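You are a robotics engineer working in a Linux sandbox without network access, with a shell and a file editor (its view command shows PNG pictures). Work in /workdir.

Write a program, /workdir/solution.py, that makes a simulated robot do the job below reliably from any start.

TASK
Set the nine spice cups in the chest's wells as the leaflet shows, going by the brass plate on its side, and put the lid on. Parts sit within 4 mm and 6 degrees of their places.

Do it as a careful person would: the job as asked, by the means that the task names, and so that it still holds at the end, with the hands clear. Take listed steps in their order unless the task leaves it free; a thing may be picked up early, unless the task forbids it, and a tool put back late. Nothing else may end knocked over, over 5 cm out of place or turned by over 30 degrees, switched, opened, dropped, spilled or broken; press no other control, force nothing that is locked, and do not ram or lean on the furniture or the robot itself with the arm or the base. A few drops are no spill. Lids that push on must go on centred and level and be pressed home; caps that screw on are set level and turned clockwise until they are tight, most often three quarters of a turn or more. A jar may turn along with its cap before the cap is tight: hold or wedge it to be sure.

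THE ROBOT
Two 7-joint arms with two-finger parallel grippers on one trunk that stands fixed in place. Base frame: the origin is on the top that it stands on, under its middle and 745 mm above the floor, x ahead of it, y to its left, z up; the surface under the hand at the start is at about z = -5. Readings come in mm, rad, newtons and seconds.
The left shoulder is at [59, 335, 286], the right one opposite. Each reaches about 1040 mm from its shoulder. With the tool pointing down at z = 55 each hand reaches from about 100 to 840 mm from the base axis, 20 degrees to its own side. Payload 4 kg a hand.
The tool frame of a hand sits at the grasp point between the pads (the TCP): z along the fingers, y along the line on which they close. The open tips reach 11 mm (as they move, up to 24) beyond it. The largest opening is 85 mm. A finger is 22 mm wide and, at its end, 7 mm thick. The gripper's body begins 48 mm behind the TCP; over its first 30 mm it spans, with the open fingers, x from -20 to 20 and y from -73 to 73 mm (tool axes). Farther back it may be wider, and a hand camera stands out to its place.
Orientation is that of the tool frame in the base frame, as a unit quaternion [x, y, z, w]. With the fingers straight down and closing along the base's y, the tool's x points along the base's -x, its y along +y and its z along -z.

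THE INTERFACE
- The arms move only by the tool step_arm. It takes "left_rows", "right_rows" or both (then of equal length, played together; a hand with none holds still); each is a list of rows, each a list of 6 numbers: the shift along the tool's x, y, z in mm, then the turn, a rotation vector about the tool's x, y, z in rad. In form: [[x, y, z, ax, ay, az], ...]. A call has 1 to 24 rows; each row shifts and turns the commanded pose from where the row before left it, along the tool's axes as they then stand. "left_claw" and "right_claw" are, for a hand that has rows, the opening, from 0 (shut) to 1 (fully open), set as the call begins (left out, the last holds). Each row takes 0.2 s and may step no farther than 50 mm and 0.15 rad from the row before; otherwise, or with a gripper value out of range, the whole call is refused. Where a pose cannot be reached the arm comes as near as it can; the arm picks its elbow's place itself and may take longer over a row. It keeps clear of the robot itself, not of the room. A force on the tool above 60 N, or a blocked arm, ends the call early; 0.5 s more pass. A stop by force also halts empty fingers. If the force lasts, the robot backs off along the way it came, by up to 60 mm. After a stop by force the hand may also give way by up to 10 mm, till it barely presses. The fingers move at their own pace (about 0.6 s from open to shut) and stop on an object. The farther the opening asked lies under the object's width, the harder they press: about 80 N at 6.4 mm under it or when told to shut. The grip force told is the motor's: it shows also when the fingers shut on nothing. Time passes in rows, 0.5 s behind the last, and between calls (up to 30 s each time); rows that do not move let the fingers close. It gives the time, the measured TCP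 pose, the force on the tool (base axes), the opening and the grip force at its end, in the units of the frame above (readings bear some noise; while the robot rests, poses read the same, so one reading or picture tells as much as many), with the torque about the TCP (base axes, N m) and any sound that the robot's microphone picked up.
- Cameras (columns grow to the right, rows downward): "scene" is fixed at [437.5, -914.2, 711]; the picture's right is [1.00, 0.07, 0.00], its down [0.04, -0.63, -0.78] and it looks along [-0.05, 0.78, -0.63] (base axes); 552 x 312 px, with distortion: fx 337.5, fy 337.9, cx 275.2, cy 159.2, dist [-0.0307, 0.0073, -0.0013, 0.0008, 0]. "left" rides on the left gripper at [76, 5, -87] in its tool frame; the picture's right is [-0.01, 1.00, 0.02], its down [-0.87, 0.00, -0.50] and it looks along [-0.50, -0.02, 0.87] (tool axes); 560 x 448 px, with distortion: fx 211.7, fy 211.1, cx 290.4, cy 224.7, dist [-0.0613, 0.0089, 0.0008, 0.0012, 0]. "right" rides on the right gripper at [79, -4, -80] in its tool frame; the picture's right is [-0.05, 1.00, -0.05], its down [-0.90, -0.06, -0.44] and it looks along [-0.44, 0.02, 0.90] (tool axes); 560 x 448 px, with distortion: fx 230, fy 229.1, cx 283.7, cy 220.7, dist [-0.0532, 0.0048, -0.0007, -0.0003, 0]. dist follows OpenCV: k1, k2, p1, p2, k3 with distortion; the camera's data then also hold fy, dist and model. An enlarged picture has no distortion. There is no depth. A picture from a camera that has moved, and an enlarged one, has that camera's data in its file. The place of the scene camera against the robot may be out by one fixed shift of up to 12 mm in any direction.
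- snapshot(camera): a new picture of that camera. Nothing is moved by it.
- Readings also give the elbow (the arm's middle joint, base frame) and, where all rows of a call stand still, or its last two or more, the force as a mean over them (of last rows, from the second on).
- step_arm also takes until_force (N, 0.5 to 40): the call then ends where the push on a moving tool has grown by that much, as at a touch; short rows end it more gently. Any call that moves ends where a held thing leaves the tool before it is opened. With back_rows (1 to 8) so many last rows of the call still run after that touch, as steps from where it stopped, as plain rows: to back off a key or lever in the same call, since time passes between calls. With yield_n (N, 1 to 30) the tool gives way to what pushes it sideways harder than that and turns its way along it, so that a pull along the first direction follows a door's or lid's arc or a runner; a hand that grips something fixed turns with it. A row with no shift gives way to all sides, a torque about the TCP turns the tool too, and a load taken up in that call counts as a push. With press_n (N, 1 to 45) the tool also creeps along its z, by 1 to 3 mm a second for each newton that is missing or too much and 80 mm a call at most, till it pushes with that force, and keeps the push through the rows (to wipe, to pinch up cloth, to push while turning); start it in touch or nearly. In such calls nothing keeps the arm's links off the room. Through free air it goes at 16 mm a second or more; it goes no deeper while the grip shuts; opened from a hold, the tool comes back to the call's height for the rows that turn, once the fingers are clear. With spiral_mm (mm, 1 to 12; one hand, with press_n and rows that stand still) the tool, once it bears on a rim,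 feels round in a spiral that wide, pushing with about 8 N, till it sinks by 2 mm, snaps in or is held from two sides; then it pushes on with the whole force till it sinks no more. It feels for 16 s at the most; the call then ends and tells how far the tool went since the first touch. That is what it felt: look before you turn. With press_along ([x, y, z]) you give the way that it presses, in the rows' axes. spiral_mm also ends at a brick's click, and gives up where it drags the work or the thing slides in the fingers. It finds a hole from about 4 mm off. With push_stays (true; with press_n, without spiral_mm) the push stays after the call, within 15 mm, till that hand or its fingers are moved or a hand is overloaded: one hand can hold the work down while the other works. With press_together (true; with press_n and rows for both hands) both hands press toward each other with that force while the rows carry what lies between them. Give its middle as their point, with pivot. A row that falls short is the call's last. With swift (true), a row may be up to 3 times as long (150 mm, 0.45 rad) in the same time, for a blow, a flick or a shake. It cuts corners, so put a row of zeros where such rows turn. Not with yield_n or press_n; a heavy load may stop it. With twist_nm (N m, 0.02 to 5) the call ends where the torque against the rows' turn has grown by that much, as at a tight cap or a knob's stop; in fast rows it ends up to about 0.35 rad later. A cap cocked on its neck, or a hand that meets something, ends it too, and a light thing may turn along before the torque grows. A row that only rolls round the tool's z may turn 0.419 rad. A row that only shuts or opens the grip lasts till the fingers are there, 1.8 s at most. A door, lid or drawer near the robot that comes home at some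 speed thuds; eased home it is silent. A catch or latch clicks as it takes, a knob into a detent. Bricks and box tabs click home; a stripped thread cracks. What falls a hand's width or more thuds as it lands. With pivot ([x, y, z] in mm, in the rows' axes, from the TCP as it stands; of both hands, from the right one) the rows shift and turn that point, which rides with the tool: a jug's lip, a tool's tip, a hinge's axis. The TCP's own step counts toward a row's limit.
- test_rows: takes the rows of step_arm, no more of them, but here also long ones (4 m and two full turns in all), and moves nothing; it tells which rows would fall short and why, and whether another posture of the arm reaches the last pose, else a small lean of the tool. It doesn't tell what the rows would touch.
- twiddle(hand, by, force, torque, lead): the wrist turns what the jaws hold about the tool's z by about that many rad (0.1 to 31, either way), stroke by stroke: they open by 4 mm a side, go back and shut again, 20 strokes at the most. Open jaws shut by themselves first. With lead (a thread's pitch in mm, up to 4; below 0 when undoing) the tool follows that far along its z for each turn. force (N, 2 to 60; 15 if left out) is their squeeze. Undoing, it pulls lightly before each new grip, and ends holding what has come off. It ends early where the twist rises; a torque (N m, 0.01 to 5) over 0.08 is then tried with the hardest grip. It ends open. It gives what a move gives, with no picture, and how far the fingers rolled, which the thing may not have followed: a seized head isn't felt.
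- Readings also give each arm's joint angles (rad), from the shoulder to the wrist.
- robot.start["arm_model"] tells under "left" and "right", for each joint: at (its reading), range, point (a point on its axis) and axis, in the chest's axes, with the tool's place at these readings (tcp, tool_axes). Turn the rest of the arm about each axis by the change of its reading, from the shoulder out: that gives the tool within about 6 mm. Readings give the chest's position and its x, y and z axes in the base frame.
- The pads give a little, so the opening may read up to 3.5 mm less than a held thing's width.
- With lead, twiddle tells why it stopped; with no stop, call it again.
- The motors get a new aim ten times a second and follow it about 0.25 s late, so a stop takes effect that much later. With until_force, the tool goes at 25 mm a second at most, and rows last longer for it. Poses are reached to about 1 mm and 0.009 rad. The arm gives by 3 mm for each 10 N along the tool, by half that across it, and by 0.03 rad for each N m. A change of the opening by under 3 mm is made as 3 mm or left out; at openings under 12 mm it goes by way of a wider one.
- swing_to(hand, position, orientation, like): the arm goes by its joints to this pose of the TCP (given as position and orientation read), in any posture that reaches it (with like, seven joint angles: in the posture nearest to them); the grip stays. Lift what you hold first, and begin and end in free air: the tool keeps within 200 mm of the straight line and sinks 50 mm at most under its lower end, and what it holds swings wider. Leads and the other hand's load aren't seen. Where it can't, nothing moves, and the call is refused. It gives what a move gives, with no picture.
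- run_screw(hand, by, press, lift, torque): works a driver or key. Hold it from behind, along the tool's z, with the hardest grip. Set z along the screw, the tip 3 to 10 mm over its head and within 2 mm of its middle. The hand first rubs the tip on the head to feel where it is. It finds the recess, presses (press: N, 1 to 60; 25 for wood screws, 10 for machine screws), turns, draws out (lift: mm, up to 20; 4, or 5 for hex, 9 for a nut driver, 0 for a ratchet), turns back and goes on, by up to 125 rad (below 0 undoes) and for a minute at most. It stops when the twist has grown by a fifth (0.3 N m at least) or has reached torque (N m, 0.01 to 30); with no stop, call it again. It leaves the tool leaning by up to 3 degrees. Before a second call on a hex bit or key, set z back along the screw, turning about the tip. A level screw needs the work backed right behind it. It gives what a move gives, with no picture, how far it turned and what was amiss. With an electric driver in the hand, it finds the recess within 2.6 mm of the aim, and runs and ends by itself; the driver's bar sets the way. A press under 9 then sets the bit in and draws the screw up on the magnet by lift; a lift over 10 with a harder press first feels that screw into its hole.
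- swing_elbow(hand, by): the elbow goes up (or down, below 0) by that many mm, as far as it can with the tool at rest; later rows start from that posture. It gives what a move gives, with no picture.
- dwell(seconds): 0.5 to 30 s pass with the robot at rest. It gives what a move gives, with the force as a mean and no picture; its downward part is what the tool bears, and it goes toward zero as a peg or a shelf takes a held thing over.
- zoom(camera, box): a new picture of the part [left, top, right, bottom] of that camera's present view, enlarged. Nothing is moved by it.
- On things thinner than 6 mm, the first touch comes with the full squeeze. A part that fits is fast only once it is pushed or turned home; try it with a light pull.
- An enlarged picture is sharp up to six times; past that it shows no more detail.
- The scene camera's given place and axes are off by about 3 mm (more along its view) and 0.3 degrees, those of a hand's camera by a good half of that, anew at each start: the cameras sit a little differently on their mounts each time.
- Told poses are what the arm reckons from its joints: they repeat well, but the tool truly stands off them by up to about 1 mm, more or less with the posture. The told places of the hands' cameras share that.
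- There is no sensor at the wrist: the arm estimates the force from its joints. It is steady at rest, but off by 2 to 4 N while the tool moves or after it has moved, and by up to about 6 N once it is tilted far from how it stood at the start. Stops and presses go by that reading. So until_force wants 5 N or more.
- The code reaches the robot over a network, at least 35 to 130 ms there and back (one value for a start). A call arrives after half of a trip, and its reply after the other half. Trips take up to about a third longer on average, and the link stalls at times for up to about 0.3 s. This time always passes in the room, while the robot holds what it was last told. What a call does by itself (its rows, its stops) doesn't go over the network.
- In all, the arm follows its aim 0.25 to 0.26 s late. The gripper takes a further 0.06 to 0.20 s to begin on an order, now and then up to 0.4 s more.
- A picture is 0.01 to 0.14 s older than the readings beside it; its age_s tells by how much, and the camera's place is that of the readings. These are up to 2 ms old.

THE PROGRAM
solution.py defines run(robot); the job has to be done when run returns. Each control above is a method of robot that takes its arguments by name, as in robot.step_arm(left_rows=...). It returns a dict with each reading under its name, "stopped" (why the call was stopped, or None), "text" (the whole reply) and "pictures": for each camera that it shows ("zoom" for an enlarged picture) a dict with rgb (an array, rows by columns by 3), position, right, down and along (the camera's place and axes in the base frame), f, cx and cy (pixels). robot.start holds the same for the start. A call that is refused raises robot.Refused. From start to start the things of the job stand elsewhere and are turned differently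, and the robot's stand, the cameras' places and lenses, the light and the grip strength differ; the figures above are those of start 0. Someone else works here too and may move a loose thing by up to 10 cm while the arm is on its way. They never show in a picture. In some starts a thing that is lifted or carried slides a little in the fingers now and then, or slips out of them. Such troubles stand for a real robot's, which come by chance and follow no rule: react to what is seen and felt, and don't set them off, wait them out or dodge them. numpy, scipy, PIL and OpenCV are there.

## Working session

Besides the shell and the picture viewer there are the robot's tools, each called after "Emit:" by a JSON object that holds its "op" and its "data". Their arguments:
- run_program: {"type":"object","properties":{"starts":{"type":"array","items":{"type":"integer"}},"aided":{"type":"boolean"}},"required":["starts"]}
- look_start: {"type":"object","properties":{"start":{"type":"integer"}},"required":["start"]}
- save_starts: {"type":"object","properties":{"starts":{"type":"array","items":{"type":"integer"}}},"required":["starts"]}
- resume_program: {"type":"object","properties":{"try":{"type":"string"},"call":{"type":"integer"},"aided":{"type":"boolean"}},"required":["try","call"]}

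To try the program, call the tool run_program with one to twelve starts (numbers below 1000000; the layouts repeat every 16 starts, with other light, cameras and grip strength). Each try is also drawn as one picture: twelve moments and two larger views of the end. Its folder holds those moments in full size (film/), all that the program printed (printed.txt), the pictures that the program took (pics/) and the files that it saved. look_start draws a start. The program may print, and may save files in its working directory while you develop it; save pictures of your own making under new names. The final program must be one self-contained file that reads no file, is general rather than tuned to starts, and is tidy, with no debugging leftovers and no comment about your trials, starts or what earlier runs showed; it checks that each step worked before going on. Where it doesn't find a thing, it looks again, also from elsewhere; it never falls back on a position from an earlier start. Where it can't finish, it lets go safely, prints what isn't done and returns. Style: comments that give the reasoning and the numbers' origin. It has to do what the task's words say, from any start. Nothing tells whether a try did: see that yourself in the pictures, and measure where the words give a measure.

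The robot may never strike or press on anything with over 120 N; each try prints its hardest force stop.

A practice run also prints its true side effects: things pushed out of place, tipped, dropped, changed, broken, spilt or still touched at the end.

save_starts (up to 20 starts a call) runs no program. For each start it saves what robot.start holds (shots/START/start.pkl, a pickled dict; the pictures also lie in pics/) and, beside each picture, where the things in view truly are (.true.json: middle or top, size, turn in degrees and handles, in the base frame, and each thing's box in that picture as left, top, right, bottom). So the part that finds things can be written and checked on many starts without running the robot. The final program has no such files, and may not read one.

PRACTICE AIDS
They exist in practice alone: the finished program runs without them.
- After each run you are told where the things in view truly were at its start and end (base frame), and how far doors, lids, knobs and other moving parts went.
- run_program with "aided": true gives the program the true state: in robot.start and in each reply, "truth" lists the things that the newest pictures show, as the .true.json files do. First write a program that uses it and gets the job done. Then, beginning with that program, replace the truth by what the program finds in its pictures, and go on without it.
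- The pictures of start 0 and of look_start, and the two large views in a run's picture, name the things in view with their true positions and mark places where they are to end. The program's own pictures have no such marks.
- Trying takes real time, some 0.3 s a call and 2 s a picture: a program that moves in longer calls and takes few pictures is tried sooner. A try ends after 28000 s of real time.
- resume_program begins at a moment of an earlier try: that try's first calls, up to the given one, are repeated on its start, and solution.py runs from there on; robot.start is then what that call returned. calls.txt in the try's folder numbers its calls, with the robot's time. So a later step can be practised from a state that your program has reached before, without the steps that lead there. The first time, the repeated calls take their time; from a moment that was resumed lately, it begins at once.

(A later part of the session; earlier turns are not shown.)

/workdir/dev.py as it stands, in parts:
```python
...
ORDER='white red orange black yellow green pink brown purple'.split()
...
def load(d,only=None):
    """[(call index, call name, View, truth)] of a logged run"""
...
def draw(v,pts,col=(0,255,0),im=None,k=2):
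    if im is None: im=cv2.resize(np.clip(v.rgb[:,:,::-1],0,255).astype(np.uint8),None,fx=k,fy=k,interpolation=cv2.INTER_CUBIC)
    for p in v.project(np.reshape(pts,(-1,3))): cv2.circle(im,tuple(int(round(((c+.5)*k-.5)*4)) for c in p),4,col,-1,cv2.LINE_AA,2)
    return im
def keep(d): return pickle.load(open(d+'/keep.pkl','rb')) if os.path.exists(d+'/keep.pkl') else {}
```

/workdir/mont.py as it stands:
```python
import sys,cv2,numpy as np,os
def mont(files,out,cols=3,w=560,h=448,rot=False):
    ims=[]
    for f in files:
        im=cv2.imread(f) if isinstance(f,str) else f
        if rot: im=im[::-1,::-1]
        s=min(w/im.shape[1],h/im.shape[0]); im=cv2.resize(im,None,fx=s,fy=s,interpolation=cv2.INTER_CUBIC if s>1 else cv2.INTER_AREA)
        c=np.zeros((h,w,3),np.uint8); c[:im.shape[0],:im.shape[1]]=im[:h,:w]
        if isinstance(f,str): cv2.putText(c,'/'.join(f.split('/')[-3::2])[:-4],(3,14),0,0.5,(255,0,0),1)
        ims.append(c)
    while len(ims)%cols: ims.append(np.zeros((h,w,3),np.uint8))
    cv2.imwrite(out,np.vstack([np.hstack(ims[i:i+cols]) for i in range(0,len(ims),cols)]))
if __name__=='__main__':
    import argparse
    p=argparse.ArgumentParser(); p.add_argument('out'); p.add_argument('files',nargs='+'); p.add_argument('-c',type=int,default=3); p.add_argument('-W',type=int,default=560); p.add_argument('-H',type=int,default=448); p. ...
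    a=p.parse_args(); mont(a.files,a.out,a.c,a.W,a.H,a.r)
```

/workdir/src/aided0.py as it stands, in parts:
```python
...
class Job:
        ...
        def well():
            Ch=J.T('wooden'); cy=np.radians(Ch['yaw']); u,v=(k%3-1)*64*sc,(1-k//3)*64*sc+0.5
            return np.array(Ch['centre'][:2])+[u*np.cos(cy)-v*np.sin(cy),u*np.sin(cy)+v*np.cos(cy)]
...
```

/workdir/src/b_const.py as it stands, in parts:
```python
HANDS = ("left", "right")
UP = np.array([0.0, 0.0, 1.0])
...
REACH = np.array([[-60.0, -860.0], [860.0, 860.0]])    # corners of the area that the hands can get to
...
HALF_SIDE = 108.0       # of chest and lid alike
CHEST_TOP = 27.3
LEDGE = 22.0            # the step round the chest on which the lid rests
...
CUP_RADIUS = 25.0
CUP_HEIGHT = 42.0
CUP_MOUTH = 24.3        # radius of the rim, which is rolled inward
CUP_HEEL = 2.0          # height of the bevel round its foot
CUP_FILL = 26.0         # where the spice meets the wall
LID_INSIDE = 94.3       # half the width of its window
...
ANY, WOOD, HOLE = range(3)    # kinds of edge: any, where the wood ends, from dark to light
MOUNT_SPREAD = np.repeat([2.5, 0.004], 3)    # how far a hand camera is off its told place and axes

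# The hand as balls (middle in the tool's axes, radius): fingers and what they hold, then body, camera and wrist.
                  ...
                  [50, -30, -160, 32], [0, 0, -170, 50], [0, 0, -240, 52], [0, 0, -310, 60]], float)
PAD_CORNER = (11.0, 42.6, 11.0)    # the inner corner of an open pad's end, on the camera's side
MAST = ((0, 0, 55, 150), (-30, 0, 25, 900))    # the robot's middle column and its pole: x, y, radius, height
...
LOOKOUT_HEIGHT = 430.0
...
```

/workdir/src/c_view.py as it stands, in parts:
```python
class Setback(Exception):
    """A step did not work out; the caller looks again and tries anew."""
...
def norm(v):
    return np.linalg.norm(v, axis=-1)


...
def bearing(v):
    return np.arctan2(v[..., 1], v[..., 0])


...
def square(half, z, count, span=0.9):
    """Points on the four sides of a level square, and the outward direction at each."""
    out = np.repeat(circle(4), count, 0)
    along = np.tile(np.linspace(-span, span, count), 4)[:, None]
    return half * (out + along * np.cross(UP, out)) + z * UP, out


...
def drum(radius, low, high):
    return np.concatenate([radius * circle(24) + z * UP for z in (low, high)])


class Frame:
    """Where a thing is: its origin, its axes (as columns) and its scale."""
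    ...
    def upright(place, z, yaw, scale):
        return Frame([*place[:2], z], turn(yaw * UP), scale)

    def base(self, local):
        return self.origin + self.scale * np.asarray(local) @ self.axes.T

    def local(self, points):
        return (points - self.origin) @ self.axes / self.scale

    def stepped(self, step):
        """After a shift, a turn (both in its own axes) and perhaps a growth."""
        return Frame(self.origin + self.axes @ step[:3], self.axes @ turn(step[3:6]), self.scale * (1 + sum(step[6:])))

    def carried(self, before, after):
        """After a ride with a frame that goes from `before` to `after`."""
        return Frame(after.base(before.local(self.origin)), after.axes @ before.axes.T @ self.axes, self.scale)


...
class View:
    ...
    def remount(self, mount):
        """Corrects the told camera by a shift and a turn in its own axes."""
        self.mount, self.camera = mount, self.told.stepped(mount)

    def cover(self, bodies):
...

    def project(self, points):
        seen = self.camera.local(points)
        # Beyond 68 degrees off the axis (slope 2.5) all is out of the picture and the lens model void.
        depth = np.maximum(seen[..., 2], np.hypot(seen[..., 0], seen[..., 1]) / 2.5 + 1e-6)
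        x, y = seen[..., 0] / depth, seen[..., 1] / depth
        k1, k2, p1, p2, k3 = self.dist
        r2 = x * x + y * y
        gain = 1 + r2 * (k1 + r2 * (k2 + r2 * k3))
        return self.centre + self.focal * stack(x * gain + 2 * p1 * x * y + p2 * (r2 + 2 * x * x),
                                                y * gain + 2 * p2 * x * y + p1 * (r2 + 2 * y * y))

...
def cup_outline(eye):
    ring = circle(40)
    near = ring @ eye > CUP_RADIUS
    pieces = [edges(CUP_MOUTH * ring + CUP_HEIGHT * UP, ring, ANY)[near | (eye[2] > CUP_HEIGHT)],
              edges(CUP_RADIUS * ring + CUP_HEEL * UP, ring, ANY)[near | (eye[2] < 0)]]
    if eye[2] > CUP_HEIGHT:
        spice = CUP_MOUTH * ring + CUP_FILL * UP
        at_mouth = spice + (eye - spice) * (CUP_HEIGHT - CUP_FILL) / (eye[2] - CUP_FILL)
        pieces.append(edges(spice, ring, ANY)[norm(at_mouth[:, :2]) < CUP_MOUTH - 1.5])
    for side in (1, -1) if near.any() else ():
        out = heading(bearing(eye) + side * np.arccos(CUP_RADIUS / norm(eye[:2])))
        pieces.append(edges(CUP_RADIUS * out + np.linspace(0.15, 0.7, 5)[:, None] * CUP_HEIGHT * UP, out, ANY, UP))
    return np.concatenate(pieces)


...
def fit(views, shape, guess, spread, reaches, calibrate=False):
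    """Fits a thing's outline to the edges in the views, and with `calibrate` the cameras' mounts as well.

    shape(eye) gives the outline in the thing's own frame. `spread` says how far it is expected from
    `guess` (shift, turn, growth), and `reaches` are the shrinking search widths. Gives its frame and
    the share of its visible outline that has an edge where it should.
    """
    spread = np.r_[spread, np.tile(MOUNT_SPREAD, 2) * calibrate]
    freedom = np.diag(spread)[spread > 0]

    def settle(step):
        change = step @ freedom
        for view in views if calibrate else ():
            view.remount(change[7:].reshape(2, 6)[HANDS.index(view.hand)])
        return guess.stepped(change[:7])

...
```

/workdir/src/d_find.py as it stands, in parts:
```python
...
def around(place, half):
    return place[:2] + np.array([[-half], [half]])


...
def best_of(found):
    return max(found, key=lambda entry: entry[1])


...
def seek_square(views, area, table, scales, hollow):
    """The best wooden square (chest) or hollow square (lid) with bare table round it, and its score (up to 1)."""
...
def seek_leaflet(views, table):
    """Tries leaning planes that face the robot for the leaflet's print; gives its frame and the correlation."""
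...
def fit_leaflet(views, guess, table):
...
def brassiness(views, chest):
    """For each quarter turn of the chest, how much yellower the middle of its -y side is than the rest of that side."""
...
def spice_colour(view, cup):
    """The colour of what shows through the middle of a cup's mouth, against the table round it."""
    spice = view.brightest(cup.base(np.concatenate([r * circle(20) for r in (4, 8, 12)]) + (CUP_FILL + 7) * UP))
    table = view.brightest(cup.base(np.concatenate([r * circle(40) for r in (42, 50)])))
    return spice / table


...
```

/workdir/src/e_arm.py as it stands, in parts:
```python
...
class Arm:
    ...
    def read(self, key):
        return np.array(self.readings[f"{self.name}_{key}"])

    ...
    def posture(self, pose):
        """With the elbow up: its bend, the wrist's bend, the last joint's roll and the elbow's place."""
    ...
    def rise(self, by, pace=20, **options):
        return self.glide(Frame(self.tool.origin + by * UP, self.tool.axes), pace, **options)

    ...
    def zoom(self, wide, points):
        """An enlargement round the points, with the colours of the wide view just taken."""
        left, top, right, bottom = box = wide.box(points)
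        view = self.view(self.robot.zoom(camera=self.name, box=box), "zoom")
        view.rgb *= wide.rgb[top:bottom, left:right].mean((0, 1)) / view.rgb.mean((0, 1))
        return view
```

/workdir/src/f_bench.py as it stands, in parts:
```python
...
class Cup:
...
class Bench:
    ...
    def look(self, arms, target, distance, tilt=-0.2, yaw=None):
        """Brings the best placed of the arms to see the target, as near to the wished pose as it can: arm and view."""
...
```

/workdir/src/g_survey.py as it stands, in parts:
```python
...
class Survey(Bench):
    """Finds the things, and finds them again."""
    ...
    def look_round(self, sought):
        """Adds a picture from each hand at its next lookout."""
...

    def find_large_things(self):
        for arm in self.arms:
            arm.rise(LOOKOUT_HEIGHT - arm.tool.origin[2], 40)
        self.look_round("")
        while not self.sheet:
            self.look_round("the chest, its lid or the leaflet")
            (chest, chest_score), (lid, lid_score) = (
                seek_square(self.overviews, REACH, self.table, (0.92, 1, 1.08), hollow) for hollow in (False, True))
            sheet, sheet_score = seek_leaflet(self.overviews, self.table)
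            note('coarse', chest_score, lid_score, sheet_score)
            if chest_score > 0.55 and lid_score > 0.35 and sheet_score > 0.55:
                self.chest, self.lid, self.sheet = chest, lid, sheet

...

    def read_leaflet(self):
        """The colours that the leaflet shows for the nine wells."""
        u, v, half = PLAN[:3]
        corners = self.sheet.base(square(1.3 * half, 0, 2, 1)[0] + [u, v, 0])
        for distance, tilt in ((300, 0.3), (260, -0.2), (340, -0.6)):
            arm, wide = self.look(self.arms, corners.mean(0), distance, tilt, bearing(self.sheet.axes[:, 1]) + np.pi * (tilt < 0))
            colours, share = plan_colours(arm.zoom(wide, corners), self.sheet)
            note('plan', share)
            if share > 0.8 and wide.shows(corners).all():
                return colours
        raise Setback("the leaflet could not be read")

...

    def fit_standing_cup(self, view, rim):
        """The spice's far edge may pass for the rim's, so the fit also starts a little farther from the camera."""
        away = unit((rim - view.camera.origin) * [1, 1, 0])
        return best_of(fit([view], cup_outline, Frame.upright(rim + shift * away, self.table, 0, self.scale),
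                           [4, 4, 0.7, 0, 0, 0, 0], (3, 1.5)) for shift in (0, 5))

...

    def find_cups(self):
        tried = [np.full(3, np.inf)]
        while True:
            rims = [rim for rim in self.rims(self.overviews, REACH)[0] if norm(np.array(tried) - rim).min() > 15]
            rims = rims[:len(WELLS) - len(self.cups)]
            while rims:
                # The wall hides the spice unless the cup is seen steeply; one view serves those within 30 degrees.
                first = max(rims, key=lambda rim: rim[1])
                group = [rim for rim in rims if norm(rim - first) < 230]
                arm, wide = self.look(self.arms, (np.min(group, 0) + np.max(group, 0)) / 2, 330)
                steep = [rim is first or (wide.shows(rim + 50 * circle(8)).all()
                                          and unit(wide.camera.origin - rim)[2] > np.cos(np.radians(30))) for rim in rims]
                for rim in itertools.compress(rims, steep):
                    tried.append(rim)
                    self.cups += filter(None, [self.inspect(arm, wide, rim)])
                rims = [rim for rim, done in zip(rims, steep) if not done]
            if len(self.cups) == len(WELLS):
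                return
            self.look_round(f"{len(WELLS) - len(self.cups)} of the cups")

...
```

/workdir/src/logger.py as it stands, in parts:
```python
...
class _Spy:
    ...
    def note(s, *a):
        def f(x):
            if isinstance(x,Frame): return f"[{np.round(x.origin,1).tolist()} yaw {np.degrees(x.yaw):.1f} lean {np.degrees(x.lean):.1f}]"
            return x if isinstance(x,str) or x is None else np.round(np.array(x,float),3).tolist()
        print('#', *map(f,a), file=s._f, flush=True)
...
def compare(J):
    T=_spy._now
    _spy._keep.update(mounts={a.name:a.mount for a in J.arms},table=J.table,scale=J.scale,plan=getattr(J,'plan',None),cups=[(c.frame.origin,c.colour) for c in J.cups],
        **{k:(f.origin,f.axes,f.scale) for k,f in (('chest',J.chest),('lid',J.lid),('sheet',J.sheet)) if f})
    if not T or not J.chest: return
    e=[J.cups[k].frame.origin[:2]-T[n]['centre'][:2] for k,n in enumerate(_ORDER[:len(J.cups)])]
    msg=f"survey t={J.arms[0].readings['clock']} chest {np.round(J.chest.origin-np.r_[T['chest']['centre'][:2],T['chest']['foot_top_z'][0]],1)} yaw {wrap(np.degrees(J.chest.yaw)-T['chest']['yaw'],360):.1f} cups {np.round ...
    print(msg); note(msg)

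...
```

```bash
cd /workdir && python3 - <<'E'
def sub(f,a,b,n=1):
    s=open(f).read(); assert a in s,(f,a); open(f,'w').write(s.replace(a,b))
def cut(f,a,b,new):
    s=open(f).read(); i=s.index(a); j=s.index(b,i) if b else len(s); open(f,'w').write(s[:i]+new+s[j:])
open('ed.py','w').write('''def sub(f,a,b):
    f='/workdir/src/'+f; s=open(f).read(); assert a in s,(f,a); open(f,'w').write(s.replace(a,b))
def cut(f,a,b,new):
    f='/workdir/src/'+f; s=open(f).read(); i=s.index(a); j=s.index(b,i) if b else len(s); open(f,'w').write(s[:i]+new+s[j:])
''')
from ed import *
sub('b_const.py','(11.0, 42.6, 11.0)    # the inner corner of an open pad\'s end, on the camera\'s side','(9.0, 42.6, 10.3)    # the near inner corner of an open pad, as a well-placed camera sees it')
sub('b_const.py','CUP_HEEL = 2.0','CUP_HEEL = 2.6')
sub('b_const.py','CUP_FILL = 26.0','CUP_FILL = 26.4')
sub('b_const.py','\nMOUNT_SPREAD = np.repeat([2.5, 0.004], 3)    # how far a hand camera is off its told place and axes','')
sub('c_view.py','spice = CUP_MOUTH * ring','spice = (CUP_RADIUS - 1) * ring')
sub('c_view.py','''        """Corrects the told camera by a shift and a turn in its own axes."""
        self.mount, self.camera = mount, self.told.stepped(mount)
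''','''        """Corrects the told camera by a shift and a turn about the TCP, both in the tool's axes."""
        self.mount, self.camera = mount, self.told.carried(self.tool, self.tool.stepped(mount))
''')
sub('c_view.py','''    def project(self, points):''','''    def unmasked(self):
        view = copy.copy(self)
        view.mask = np.ones_like(self.mask)
        return view

    def project(self, points):''')
sub('c_view.py',"and with `calibrate` the cameras' mounts as well.","and with `calibrate` their camera's turn as well.")
sub('c_view.py',"np.r_[spread, np.tile(MOUNT_SPREAD, 2) * calibrate]","np.r_[spread, [np.radians(0.2) * calibrate] * 3]    # the task's figure for a hand camera's axes")
sub('c_view.py',"view.remount(change[7:].reshape(2, 6)[HANDS.index(view.hand)])","view.remount(np.r_[view.mount[:3], change[7:]])")
cut('g_survey.py','    def find_large_things','    def read_leaflet','''    def set_mount(self, arm, mount):
        arm.mount = mount
        for view in self.overviews:
            if view.hand == arm.name:
                view.remount(mount)

    def place_camera(self, arm):
        """Finds where the camera truly sits on the hand from where it sees the pads. Tells whether that worked."""
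        views = [view.unmasked() for view in self.overviews if view.hand == arm.name]
        tool = Frame(np.zeros(3), np.eye(3))
        for view in views:
            view.camera = view.told.carried(view.tool, tool)
        spread = [3, 3, 3, 0, 0, 0, 0]
        pads, share = best_of(fit(views, pad_outline, fit([view], pad_outline, tool, spread, (5, 2))[0], spread, (2, 1))
                              for view in views)
        note('pads', pads.origin, share)
        self.set_mount(arm, np.r_[-pads.origin, 0, 0, 0])
        return share > 0.65

    def find_large_things(self):
        for arm in self.arms:
            arm.rise(LOOKOUT_HEIGHT - arm.tool.origin[2], 40, **{f"{arm.name}_claw": 1.0})
        self.look_round("")
        while not self.sheet:
            self.look_round("the chest, its lid or the leaflet")
            if not all([self.place_camera(arm) for arm in self.arms]):
                continue
            (chest, chest_score), (lid, lid_score) = (
                seek_square(self.overviews, REACH, self.table, (0.92, 1, 1.08), hollow) for hollow in (False, True))
            sheet, sheet_score = seek_leaflet(self.overviews, self.table)
            note('coarse', chest_score, lid_score, sheet_score)
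            if chest_score > 0.55 and lid_score > 0.35 and sheet_score > 0.55:
                self.chest, self.lid, self.sheet = chest, lid, sheet

    def measure_chest(self):
        """Measures the chest, its size, the table's height and one camera's turn together, and finds the brass plate.

        The camera's error turns and leans with the hand while the chest stays, so the hand looks from three sides.
        """
        for arm in sorted(self.arms, key=lambda arm: norm(arm.shoulder - self.chest.origin)):
            onward, middle = -np.sign(arm.posture(arm.pose)[2] + 1e-3), bearing(self.chest.origin - arm.shoulder) + np.pi
            views = []
            for distance, tilt, roll in ((320, 0.2, -2.0), (260, -0.55, 0), (260, 0.1, 2.0)):
                _, wide = self.look([arm], self.chest.base(CHEST_TOP * UP), distance, tilt, middle + onward * roll)
                views.append(arm.zoom(wide, self.chest.base(square(HALF_SIDE + 8, LEDGE, 2, 1)[0])))
            self.chest, _ = seek_square(views, around(self.chest.origin, 200), self.table, np.arange(0.88, 1.13, 0.04), False)
            spread = [5, 5, 5, 0, 0, 0.05, 0.04]
            chest, _ = best_of(fit(views, chest_outline, self.chest.stepped([0] * 6 + [growth]), spread, (8, 4, 2))
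                               for growth in (-0.04, 0, 0.04))
            chest, share = fit(views, chest_outline, chest, spread, (3, 1.5, 1), calibrate=True)
            brass = brassiness(views, chest)
            note('chest', chest, chest.scale, share, brass, views[0].mount)
            if share > 0.7 and brass.max() > 0.05 + 2 * np.sort(brass)[-2]:
                self.chest = chest.stepped([0, 0, 0, 0, 0, brass.argmax() * np.pi / 2])
                self.table, self.scale = chest.origin[2], chest.scale
                self.set_mount(arm, views[0].mount)
                self.sheet, _ = fit_leaflet(self.overviews, self.sheet, self.table)
                return
        raise Setback("the chest's wells and brass plate could not be made out")

''')
cut('g_survey.py','    def fit_standing_cup','    def find_cups','''    def fit_standing_cup(self, view, ring):
        """The cup that shows this ring, be it the rim or, on the same line of sight, the edge of the spice."""
        sight = (ring - view.camera.origin) / (view.camera.origin - ring)[2]
        return best_of(fit([view], cup_outline, Frame.upright(ring + sight * lower * self.scale, self.table, 0, self.scale),
                           [4, 4, 1.5, 0, 0, 0, 0], (3, 1.5)) for lower in (0, CUP_HEIGHT - CUP_FILL))

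    def inspect(self, arm, wide, rim):
        """The cup whose rim seems to be here, if an enlargement bears that out."""
        view = arm.zoom(wide, rim + self.scale * drum(55, -CUP_HEIGHT, -20))
        rings = [ring for ring in self.rims([view], around(rim, 70))[0] if norm(ring - rim) < 20]
        frame, share = best_of(self.fit_standing_cup(view, ring) for ring in (rim, *rings))
        note('inspect', rim, frame.origin, share)
        return Cup(frame, spice_colour(view, frame)) if share > 0.65 else None

''')
sub('g_survey.py','''            rims = [rim for rim in self.rims(self.overviews, REACH)[0] if norm(np.array(tried) - rim).min() > 15]''','''            rims = [rim for rim in self.rims(self.overviews, REACH)[0] if norm(np.array(tried) - rim).min() > 4
                    and all(norm(cup.rim - rim) > 1.5 * CUP_RADIUS for cup in self.cups)]''')
E
cat > tmp/t.py <<'E'
from dev import *
import dev
dev.note=lambda *a:None
ims=[]
for d in sorted(glob.glob('runs/009*')):
    D=load(d); K=keep(d); J=Survey.__new__(Survey); J.overviews=[v for i,n,v,T in D[:4]]
    class A: pass
    J.arms=[]
    for h,y in zip(HANDS,(335,-335)):
        a=A(); a.name=h; a.shoulder=np.array([60,y,0]); J.arms.append(a); print(J.place_camera(a),a.mount,end=' ')
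    for i,n,v,T in D: v.remount(J.arms[HANDS.index(v.hand)].mount)
    Z=[v for i,n,v,T in D if n=='zoom']; print()
    for W in (Z[3:6],Z[:3]):
        f,sh=fit(W,chest_outline,Frame(*K['chest']),[5,5,5,0,0,.05,.04],(6,3,1.5,1),True)
        print('  ',f.origin-np.r_[T['chest']['centre'][:2],T['chest']['foot_top_z'][0]],round(f.scale*217-T['chest']['size'][0],1),round(sh,2),W[0].mount[3:]*1000)
    J.chest=f; J.lid=Frame(*K['lid']); J.table=f.origin[2]; J.scale=f.scale
    rims=[eval(l.split('inspect')[1].split(']')[0]+']') for l in open(d+'/log.txt') if 'inspect' in l]; o=[]
    for v,rim in zip(Z[7:],rims):
        rim=np.array(rim); rings=[r for r in J.rims([v],around(rim,70))[0] if norm(r-rim)<20]
        f,sh=best_of(J.fit_standing_cup(v,r) for r in (rim,*rings)); n=min(ORDER,key=lambda k:norm(f.origin[:2]-T[k]['centre'][:2])); e=norm(f.origin[:2]-T[n]['centre'][:2])
        o.append(f"{n[:3]}({e:.1f},{f.origin[2]-T[n]['foot_top_z'][0]:.1f}):{sh:.2f}" if e<30 else f"X{sh:.2f}")
        if (e<30)!=(sh>.72) or e>30 and sh>.5: ims.append(draw(v,f.base(cup_outline(f.local(v.camera.origin))[:,:3])))
    print('  ',*o)
if ims: mont.mont(ims[:12],'tmp/insp.png',4,450,360)
E
python3 - < tmp/t.py
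```

```text
True [-2.9  -0.28 -1.77  0.    0.    0.  ] True [-2.65 -0.12 -1.02  0.    0.    0.  ] 
   [1.65 0.24 1.12] -0.9 0.91 [-1.1  -8.02 -0.43]
   [ 0.29  0.75 -0.93] 0.2 0.95 [ 1.65 -3.94  0.29]
   red(0.8,0.3):0.93 pur(1.1,0.3):0.76 gre(1.2,0.8):0.91 ora(0.3,0.4):0.98 pin(1.6,0.5):0.92 X0.47 whi(1.8,0.8):0.94 bla(1.8,1.0):0.81 yel(1.1,-0.6):0.82 bro(1.8,1.1):1.00 X0.14 X0.27 X0.45 X0.52 X0.45 X0.40 X0.56 X0.44 X0.50 X0.50 X0.46 X0.37
True [-1.67 -0.57 -1.05  0.    0.    0.  ] True [-2.71  0.58 -0.31  0.    0.    0.  ] 
   [ 0.76  0.6  -1.12] 1.8 0.95 [-1.3  -2.23 -1.47]
   [-0.3   0.29 -1.69] 1.3 0.96 [ 2.25 -2.4   4.77]
   red(1.9,-0.6):1.00 bro(1.8,-0.3):0.86 pur(1.7,-0.8):0.88 gre(2.1,-0.4):0.94 whi(0.8,-3.6):0.65 ora(1.4,-1.8):0.92 bla(1.4,0.0):0.79 yel(1.7,-2.0):0.91 pin(1.3,-2.9):0.57 X0.14 X0.13 X0.45 X0.45
True [-2.94 -0.96 -0.42  0.    0.    0.  ] True [-0.08  1.82  0.22  0.    0.    0.  ] 
   [ 0.84 -0.04 -1.45] 1.0 0.94 [ 1.53 -0.89  2.76]
   [ 0.8   0.16 -1.56] 0.8 0.99 [-0.42 -0.42  0.53]
   gre(0.9,-0.8):0.89 ora(0.6,-0.9):0.83 pin(0.7,-1.8):0.74 bro(0.9,-0.3):0.95 bla(0.9,0.5):0.69 pur(0.7,-0.3):0.86 whi(1.0,-1.8):0.84 red(0.4,-0.3):0.93 yel(0.8,-2.9):0.85
True [ 0.24 -2.15 -1.72  0.    0.    0.  ] True [-2.    0.66  1.23  0.    0.    0.  ] 
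   [-0.86 -0.33 -0.09] -0.1 0.96 [-0.62 -6.28  1.69]
   [-0.76  0.83 -2.42] 0.7 0.98 [-3.34 -0.31 -0.08]
   ora(1.3,-0.9):0.94 yel(0.8,-0.8):0.97 red(0.6,-0.9):0.93 pin(0.6,-3.0):0.66 gre(1.3,-1.0):0.94 bro(1.1,-1.0):0.82 pur(0.9,-1.0):0.82 bla(0.5,-0.6):0.78 whi(1.8,-1.8):0.84 X0.39 X0.00 X0.21 X0.00 X0.41 X0.17 X0.51 X0.47
```

```bash
cd /workdir && ls src runs && cat src/a_head.py src/b_const.py src/c_view.py
```

```text
runs:
002_start0
003_start17
003_start20
003_start27
003_start39
004_start1
004_start4
005_start0
005_start2
005_start3
005_start5
005_start6
005_start7
005_start8
005_start9
006_start9
007_start6
007_start9
008_start10
008_start11
009_start10
009_start11
009_start12
009_start13

src:
a_head.py
aided0.py
b_const.py
c_view.py
d_find.py
e_arm.py
f_bench.py
g_survey.py
logger.py
motion0.py
run_survey.py
stick.py
"""Sets nine spice cups into the wells of a chest as its leaflet shows, and puts the lid on.

The hand cameras find the chest, the lid, the leaflet and the cups, and read the leaflet's plan.
A cup has under 1 mm of play in its well, less than the cameras' mounts are out. So the cameras
are first calibrated on the chest, and each part is measured against its seat in one and the same
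picture just before it goes in.

Units are mm, rad and N, in the base frame unless said otherwise. A "pose" of a hand is
[x, y, z, yaw, tilt]: the TCP, a turn about the vertical, and a lean about the jaws' closing line.
"""
import copy
import itertools

import cv2
import numpy as np
from scipy.ndimage import gaussian_filter1d, maximum_filter
from scipy.optimize import least_squares, linear_sum_assignment, minimize
from scipy.spatial import ConvexHull
from scipy.spatial.transform import Rotation

HANDS = ("left", "right")
UP = np.array([0.0, 0.0, 1.0])
MAX_GAP = 85.0
REACH = np.array([[-60.0, -860.0], [860.0, 860.0]])    # corners of the area that the hands can get to

# The set's proportions as enlarged pictures show them, given for wells 64 mm apart. Its real size
# differs by some percent, so one common scale is measured on the chest.
PITCH = 64.0
HALF_SIDE = 108.0       # of chest and lid alike
CHEST_TOP = 27.3
LEDGE = 22.0            # the step round the chest on which the lid rests
WELL_RADIUS = 25.95
WELL_FLOOR = 6.0
CUP_RADIUS = 25.0
CUP_HEIGHT = 42.0
CUP_MOUTH = 24.3        # radius of the rim, which is rolled inward
CUP_HEEL = 2.6          # height of the bevel round its foot
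CUP_FILL = 26.4         # where the spice meets the wall
LID_INSIDE = 94.3       # half the width of its window
LID_TOP = 37.5
KNOB_RADIUS = 13.0
KNOB_TOP = 59.0
# The wells in the leaflet's reading order, which is also the order of its steps. The leaflet draws
# the chest with the brass plate toward the reader; that side is -y here.
WELLS = np.array([[column, -row, 0] for row in (-1, 0, 1) for column in (-1, 0, 1)]) * PITCH

# The leaflet stands leaning back. Places on it are in sheet widths, from the middle of its lower edge.
SHEET_SLOPE = np.radians(60)
SHEET_HEIGHT = 0.72
PLAN = (0.304, 0.148, 0.124, 0.124, 0.5)    # the view from above: middle, half sizes, darkness
PRINT = (PLAN, (0.284, 0.306, 0.155, 0.018, 0.3), (-0.26, 0.683, 0.21, 0.022, 0.35),    # plan and headings
         (0.085, 0.62, 0.385, 0.02, 0.25), (-0.06, 0.163, 0.135, 0.118, 0.55),          # parts lists, result
         (-0.36, 0.455, 0.092, 0.074, 0.65), (-0.12, 0.448, 0.092, 0.078, 0.3),         # the five steps
         (0.12, 0.448, 0.092, 0.078, 0.33), (0.36, 0.448, 0.092, 0.078, 0.35), (-0.36, 0.131, 0.095, 0.09, 0.28))

WHITE = 200.0           # pictures are scaled so that the table has this grey
EDGE_FLOOR = 2.5        # grey levels a pixel; weaker edges are grain
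ANY, WOOD, HOLE = range(3)    # kinds of edge: any, where the wood ends, from dark to light

# The hand as balls (middle in the tool's axes, radius): fingers and what they hold, then body, camera and wrist.
FINGERS = np.array([[0, 42, -10, 16], [0, -42, -10, 16], [0, 0, 20, 27]], float)
WRIST = np.array([[0, 50, -62, 23], [0, -50, -62, 23], [0, 0, -100, 42], [85, 0, -98, 32], [50, 30, -160, 32],
                  [50, -30, -160, 32], [0, 0, -170, 50], [0, 0, -240, 52], [0, 0, -310, 60]], float)
PAD_CORNER = (9.0, 42.6, 10.3)    # the near inner corner of an open pad, as a well-placed camera sees it
MAST = ((0, 0, 55, 150), (-30, 0, 25, 900))    # the robot's middle column and its pole: x, y, radius, height
YAWS = np.radians(np.arange(0, 360, 7.5))
# A lean lets the hand reach nearer and farther. It is limited by the camera on one side, the pads on the other.
TILTS = np.radians([0, -10, 10, -20, 20, -28, -36])
# Places to look round from (bearing and distance from the shoulder, roll, tilt), well above the 290 mm of the leaflet.
LOOKOUT_HEIGHT = 430.0
LOOKOUTS = ((-0.17, 325, 2.2, 0), (-0.17, 325, 0, -0.3), (-0.17, 325, -2.2, 0), (0.35, 290, -1.3, -0.3),
            (0.35, 290, 1.3, -0.3), (-0.35, 370, 1.0, -0.4))
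HEADROOM = 18.0         # between a carried part and the cups under it
TOUCH = 7.0             # a push that is surely more than the 4 N by which the force reading wanders


class Setback(Exception):
    """A step did not work out; the caller looks again and tries anew."""


class Slipped(Setback):
    """The held part has left the fingers."""


# ---------------------------------------------------------------------------------- geometry

def wrap(angle, period=2 * np.pi):
    return (angle + period / 2) % period - period / 2


def norm(v):
    return np.linalg.norm(v, axis=-1)


def unit(v):
    return v / np.maximum(norm(v), 1e-9)[..., None]


def stack(*columns):
    """Broadcasts its arguments and joins them along a new last axis."""
    return np.stack(np.broadcast_arrays(*columns), -1).astype(float)


def grid(*axes):
    """All combinations of the given values, one to a row."""
    return stack(*np.meshgrid(*axes, indexing="ij")).reshape(-1, len(axes))


def heading(angle):
    return stack(np.cos(angle), np.sin(angle), 0)


def bearing(v):
    return np.arctan2(v[..., 1], v[..., 0])


def turn(vector):
    return cv2.Rodrigues(np.array(vector, float))[0]


def circle(count):
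    return heading(np.arange(count) * 2 * np.pi / count)


def square(half, z, count, span=0.9):
    """Points on the four sides of a level square, and the outward direction at each."""
    out = np.repeat(circle(4), count, 0)
    along = np.tile(np.linspace(-span, span, count), 4)[:, None]
    return half * (out + along * np.cross(UP, out)) + z * UP, out


def block(low, high):
    return grid(*np.linspace(low, high, 5).T)


def drum(radius, low, high):
    return np.concatenate([radius * circle(24) + z * UP for z in (low, high)])


class Frame:
    """Where a thing is: its origin, its axes (as columns) and its scale."""

    def __init__(self, origin, axes, scale=1.0):
        self.origin, self.axes, self.scale = np.array(origin, float), axes, scale
        self.yaw = bearing(axes[:, 1]) - np.pi / 2
        self.lean = np.arccos(np.clip(axes[2, 2], -1, 1))

    @staticmethod
    def upright(place, z, yaw, scale):
        return Frame([*place[:2], z], turn(yaw * UP), scale)

    def base(self, local):
        return self.origin + self.scale * np.asarray(local) @ self.axes.T

    def local(self, points):
        return (points - self.origin) @ self.axes / self.scale

    def stepped(self, step):
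        """After a shift, a turn (both in its own axes) and perhaps a growth."""
        return Frame(self.origin + self.axes @ step[:3], self.axes @ turn(step[3:6]), self.scale * (1 + sum(step[6:])))

    def carried(self, before, after):
        """After a ride with a frame that goes from `before` to `after`."""
        return Frame(after.base(before.local(self.origin)), after.axes @ before.axes.T @ self.axes, self.scale)


def tool_axes(pose):
    """The tool's x, y and z as columns. With yaw and tilt 0 they are -x, +y and -z of the base."""
    ahead, tilt = heading(pose[..., 3]), pose[..., 4, None]
    return np.stack([-ahead * np.cos(tilt) - UP * np.sin(tilt), np.cross(UP, ahead),
                     ahead * np.sin(tilt) - UP * np.cos(tilt)], -1)


def on_tool(pose, points):
    """Where points that are given in the tool's axes come to be at each pose."""
    return pose[..., None, :3] + points @ np.swapaxes(tool_axes(pose), -1, -2)


def raised(pose, by):
    return pose + stack(0, 0, by, 0, 0)


def tip_reach(gap):
    """How far the fingertips reach beyond the TCP: they swing on an arc from 11 mm (open) to 24 mm (shut)."""
    return 24 - 13 * (gap / MAX_GAP) ** 2


# ---------------------------------------------------------------------------------- pictures

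class View:
    """A picture from a hand's camera, with a mask for what the hand itself covers."""

    def __init__(self, picture, hand, tool, gap, mount):
        self.hand, self.tool = hand, tool
        self.rgb = np.array(picture["rgb"], np.float32)
        self.size = np.array(self.rgb.shape[1::-1])
        self.focal = np.array([picture["f"], picture.get("fy", picture["f"])])
        self.centre = np.array([picture["cx"], picture["cy"]])
        self.dist = picture.get("dist", np.zeros(5))
        axes = np.column_stack([picture[key] for key in ("right", "down", "along")])
        self.told = Frame(picture["position"], Rotation.from_matrix(axes).as_matrix())
        self.remount(mount)
        self.mask = np.pad(np.ones(self.size[::-1] - 8, np.float32), 4)
        tip = tip_reach(gap)
        body = block((-22, 0, -90), (22, 78, tip - 48))
        pad = block((-12.5, gap / 2 - 1, -60), (12.5, gap / 2 + 9, tip + 2))
        knuckle = block((-16, gap / 2 - 1, -60), (16, gap / 2 + 24, tip - 20))
        self.cover([tool.base(half * [1, side, 1]) for half in (body, pad, knuckle) for side in (1, -1)])

    def remount(self, mount):
        """Corrects the told camera by a shift and a turn about the TCP, both in the tool's axes."""
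        self.mount, self.camera = mount, self.told.carried(self.tool, self.tool.stepped(mount))

    def cover(self, bodies):
        """Masks what lies behind these convex bodies, each given by points on it."""
        self.mask = self.mask.copy()
        for body in bodies:
            cv2.fillConvexPoly(self.mask, cv2.convexHull(np.rint(self.project(body)).astype(np.int32)), 0)
        return self

    def without(self, bodies):
        return copy.copy(self).cover(bodies)

    def unmasked(self):
        view = copy.copy(self)
        view.mask = np.ones_like(self.mask)
        return view

    def project(self, points):
        seen = self.camera.local(points)
        # Beyond 68 degrees off the axis (slope 2.5) all is out of the picture and the lens model void.
        depth = np.maximum(seen[..., 2], np.hypot(seen[..., 0], seen[..., 1]) / 2.5 + 1e-6)
        x, y = seen[..., 0] / depth, seen[..., 1] / depth
        k1, k2, p1, p2, k3 = self.dist
        r2 = x * x + y * y
        gain = 1 + r2 * (k1 + r2 * (k2 + r2 * k3))
        return self.centre + self.focal * stack(x * gain + 2 * p1 * x * y + p2 * (r2 + 2 * x * x),
                                                y * gain + 2 * p2 * x * y + p1 * (r2 + 2 * y * y))

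    def colour(self, points):
        return sample(self.rgb, self.project(points))

    def shows(self, points):
        return sample(self.mask, self.project(points)) > 0.99

    def brightest(self, points):
        """The typical colour of the brighter half of the points: that of table or paper, if they show."""
        shown = self.shows(points)
        colours = self.colour(points[shown] if shown.any() else points)
        return np.median(colours[colours.sum(1) >= np.median(colours.sum(1))], 0) + 1

    def box(self, points):
        """The part of the picture that holds the points, as the zoom wants it."""
        at = self.project(points)
        half = np.clip((np.ptp(at, axis=0) / self.size).max(), 1 / 6, 0.98) * self.size / 2
        middle = np.clip((at.min(0) + at.max(0)) / 2, half, self.size - half - 1)
        return [int(v) for v in (*(middle - half), *(middle + half))]


def sample(image, at):
    """The image, interpolated at these pixel places."""
    flat = np.asarray(at, np.float32).reshape(-1, 2)
    sheet = np.resize(flat, (len(flat) // 512 + 1, 512, 2))    # cv2.remap takes under 32768 columns and rows
    values = cv2.remap(image, sheet, None, cv2.INTER_LINEAR, borderMode=cv2.BORDER_REPLICATE)
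    return values.reshape(-1, *image.shape[2:])[:len(flat)].reshape(at.shape[:-1] + image.shape[2:])


def redness(rgb):
    """About 0.27 on the wood and 0 on the grey table, in light or shadow alike."""
    return (rgb[..., 0] - rgb[..., 1]) / (rgb[..., 0] + rgb[..., 1] + 10)


# ---------------------------------------------------------------------------------- measuring by outlines

def edges(points, outward, kind, tangents=None):
    """A piece of outline, a row for each point: place, tangent (level unless given), outward direction, kind."""
    tangents = np.cross(UP, outward) if tangents is None else tangents
    return np.column_stack([*np.broadcast_arrays(points, tangents, outward), np.broadcast_to(kind, len(points))])


def wood_outline(eye, top):
    """Chest or lid against the table: the lower edge of the sides that face the eye, the upper edge of the others."""
    points, out = square(HALF_SIDE, top, 24)
    points[out @ eye > HALF_SIDE, 2] = 0
    return edges(points, out, WOOD)


def chest_outline(eye):
    ring = circle(28)
    wells = [edges(well + CHEST_TOP * UP + WELL_RADIUS * ring, ring, HOLE) for well in WELLS]
    return np.concatenate([wood_outline(eye, LEDGE), *wells])


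def lid_outline(eye):
    window, out = square(LID_INSIDE, LID_TOP, 24)
    return np.concatenate([wood_outline(eye, LID_TOP), edges(window, -out, ANY)])


def cup_outline(eye):
    ring = circle(40)
    near = ring @ eye > CUP_RADIUS
    pieces = [edges(CUP_MOUTH * ring + CUP_HEIGHT * UP, ring, ANY)[near | (eye[2] > CUP_HEIGHT)],
              edges(CUP_RADIUS * ring + CUP_HEEL * UP, ring, ANY)[near | (eye[2] < 0)]]
    if eye[2] > CUP_HEIGHT:
        spice = (CUP_RADIUS - 1) * ring + CUP_FILL * UP
        at_mouth = spice + (eye - spice) * (CUP_HEIGHT - CUP_FILL) / (eye[2] - CUP_FILL)
        pieces.append(edges(spice, ring, ANY)[norm(at_mouth[:, :2]) < CUP_MOUTH - 1.5])
    for side in (1, -1) if near.any() else ():
        out = heading(bearing(eye) + side * np.arccos(CUP_RADIUS / norm(eye[:2])))
        pieces.append(edges(CUP_RADIUS * out + np.linspace(0.15, 0.7, 5)[:, None] * CUP_HEIGHT * UP, out, ANY, UP))
    return np.concatenate(pieces)


def full_chest_outline(eye):
    """The nine cups' rims, which is what shows of the filled chest through the lid's glass."""
    ring = circle(24)
    return np.concatenate([edges(well + (WELL_FLOOR + CUP_HEIGHT) * UP + CUP_MOUTH * ring, ring, ANY) for well in WELLS])


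def pad_outline(eye):
    """The dark pads of the open hand in the tool's frame: their ends, and their lower edges, which toe in by 3 degrees."""
    share, (x, y, z) = np.linspace(0.2, 0.8, 8), np.eye(3)
    top, half_gap, end = PAD_CORNER
    return np.concatenate([piece for side in (1, -1) for piece in (
        edges(stack(top, side * (half_gap + 7 * share), end), z, ANY, y),
        edges(stack(top - 22 * share, side * half_gap, end), -side * y, HOLE, x),
        edges(stack(top - 22, side * (half_gap + 1.8 * share), end - 36 * share), -side * y, HOLE, z))])


def find_edges(view, frame, outline, reach):
    """Seeks the picture's edge within `reach` mm across each point of an outline.

    Gives the edges' pixel places, the normals there, and which of the points have a clear edge.
    """
    points, kinds = frame.base(outline[:, :3]), outline[:, 9]
    at = view.project(points)
    along = unit(view.project(frame.base(outline[:, :3] + outline[:, 3:6] / 2)) - at)
    normals = along[:, ::-1] * [1, -1]
    normals[((view.project(frame.base(outline[:, :3] + outline[:, 6:9])) - at) * normals).sum(1) < 0] *= -1
    span = np.clip(reach * view.focal[0] / view.camera.local(points)[:, 2], 1.5, 80)
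    steps = np.arange(-np.ceil(span.max()) - 3, np.ceil(span.max()) + 3.1, 0.5)
    lines = at[:, None] + steps[:, None] * normals[:, None]
    # Five parallel lines are averaged against the grain.
    profile = np.mean([sample(view.rgb, lines + k * along[:, None]) for k in range(-2, 3)], 0)
    slope = 2 * gaussian_filter1d(profile, 1.4, axis=1, order=1)
    strength = norm(slope)
    strength[kinds == HOLE] = slope[kinds == HOLE].sum(-1) / np.sqrt(3)
    # The wood ends where its redness falls off; this tells its outline from that of its shadow.
    fall = -2 * gaussian_filter1d(redness(profile), 2.0, axis=1, order=1)
    strength[kinds == WOOD] *= np.clip(fall[kinds == WOOD] / 0.02 - 0.3, 0, 1)
    peak = (strength[:, 1:-1] >= strength[:, :-2]) & (strength[:, 1:-1] > strength[:, 2:])
    off = steps[1:-1] / span[:, None]
    worth = np.where(peak & (abs(off) <= 1), strength[:, 1:-1] * (1 - 0.6 * off ** 2), 0)
    best, rows = worth.argmax(1) + 1, np.arange(len(at))
    before, top, after = (strength[rows, best + k] for k in (-1, 0, 1))
    between = np.clip(0.5 * (after - before) / np.maximum(2 * top - before - after, 1e-6), -1, 1)
    return at + (steps[best] + 0.5 * between)[:, None] * normals, normals, worth.max(1) > EDGE_FLOOR


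def fit(views, shape, guess, spread, reaches, calibrate=False):
    """Fits a thing's outline to the edges in the views, and with `calibrate` their camera's turn as well.

    shape(eye) gives the outline in the thing's own frame. `spread` says how far it is expected from
    `guess` (shift, turn, growth), and `reaches` are the shrinking search widths. Gives its frame and
    the share of its visible outline that has an edge where it should.
    """
    spread = np.r_[spread, [np.radians(0.2) * calibrate] * 3]    # the task's figure for a hand camera's axes
    freedom = np.diag(spread)[spread > 0]

    def settle(step):
        change = step @ freedom
        for view in views if calibrate else ():
            view.remount(np.r_[view.mount[:3], change[7:]])
        return guess.stepped(change[:7])

    def misses(step):
        frame = settle(step)
        return np.concatenate([((view.project(frame.base(points)) - found) * gauge).sum(1)
                               for view, points, found, gauge in matches])

    def costs(step):
        miss, soft = misses(step), max(0.6, reach / 4)    # wrong edges miss by more than `soft` and count little
        return np.r_[np.sign(miss) * soft * np.sqrt(np.log1p((miss / soft) ** 2)), step]

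    step = np.zeros(len(freedom))
    for reach in reaches:
        frame, matches, sought = settle(step), [], 0
        for view in views:
            outline = shape(frame.local(view.camera.origin))
            outline = outline[view.shows(frame.base(outline[:, :3]))]
            if len(outline):
                found, normals, clear = find_edges(view, frame, outline, reach)
                # Misses count in pixels, but the models themselves are only good to about 0.4 mm.
                pixels = np.maximum(0.4 * view.focal[0] / view.camera.local(frame.base(outline[:, :3]))[:, 2:], 1)
                matches.append((view, outline[clear, :3], found[clear], (normals / pixels)[clear]))
                sought += len(outline)
        if sum(len(match[1]) for match in matches) < 12:
            return guess, 0.0
        step = least_squares(costs, step, method="lm", xtol=1e-4, ftol=1e-5).x
    return settle(step), (abs(misses(step)) < 1.3).sum() / sought
```

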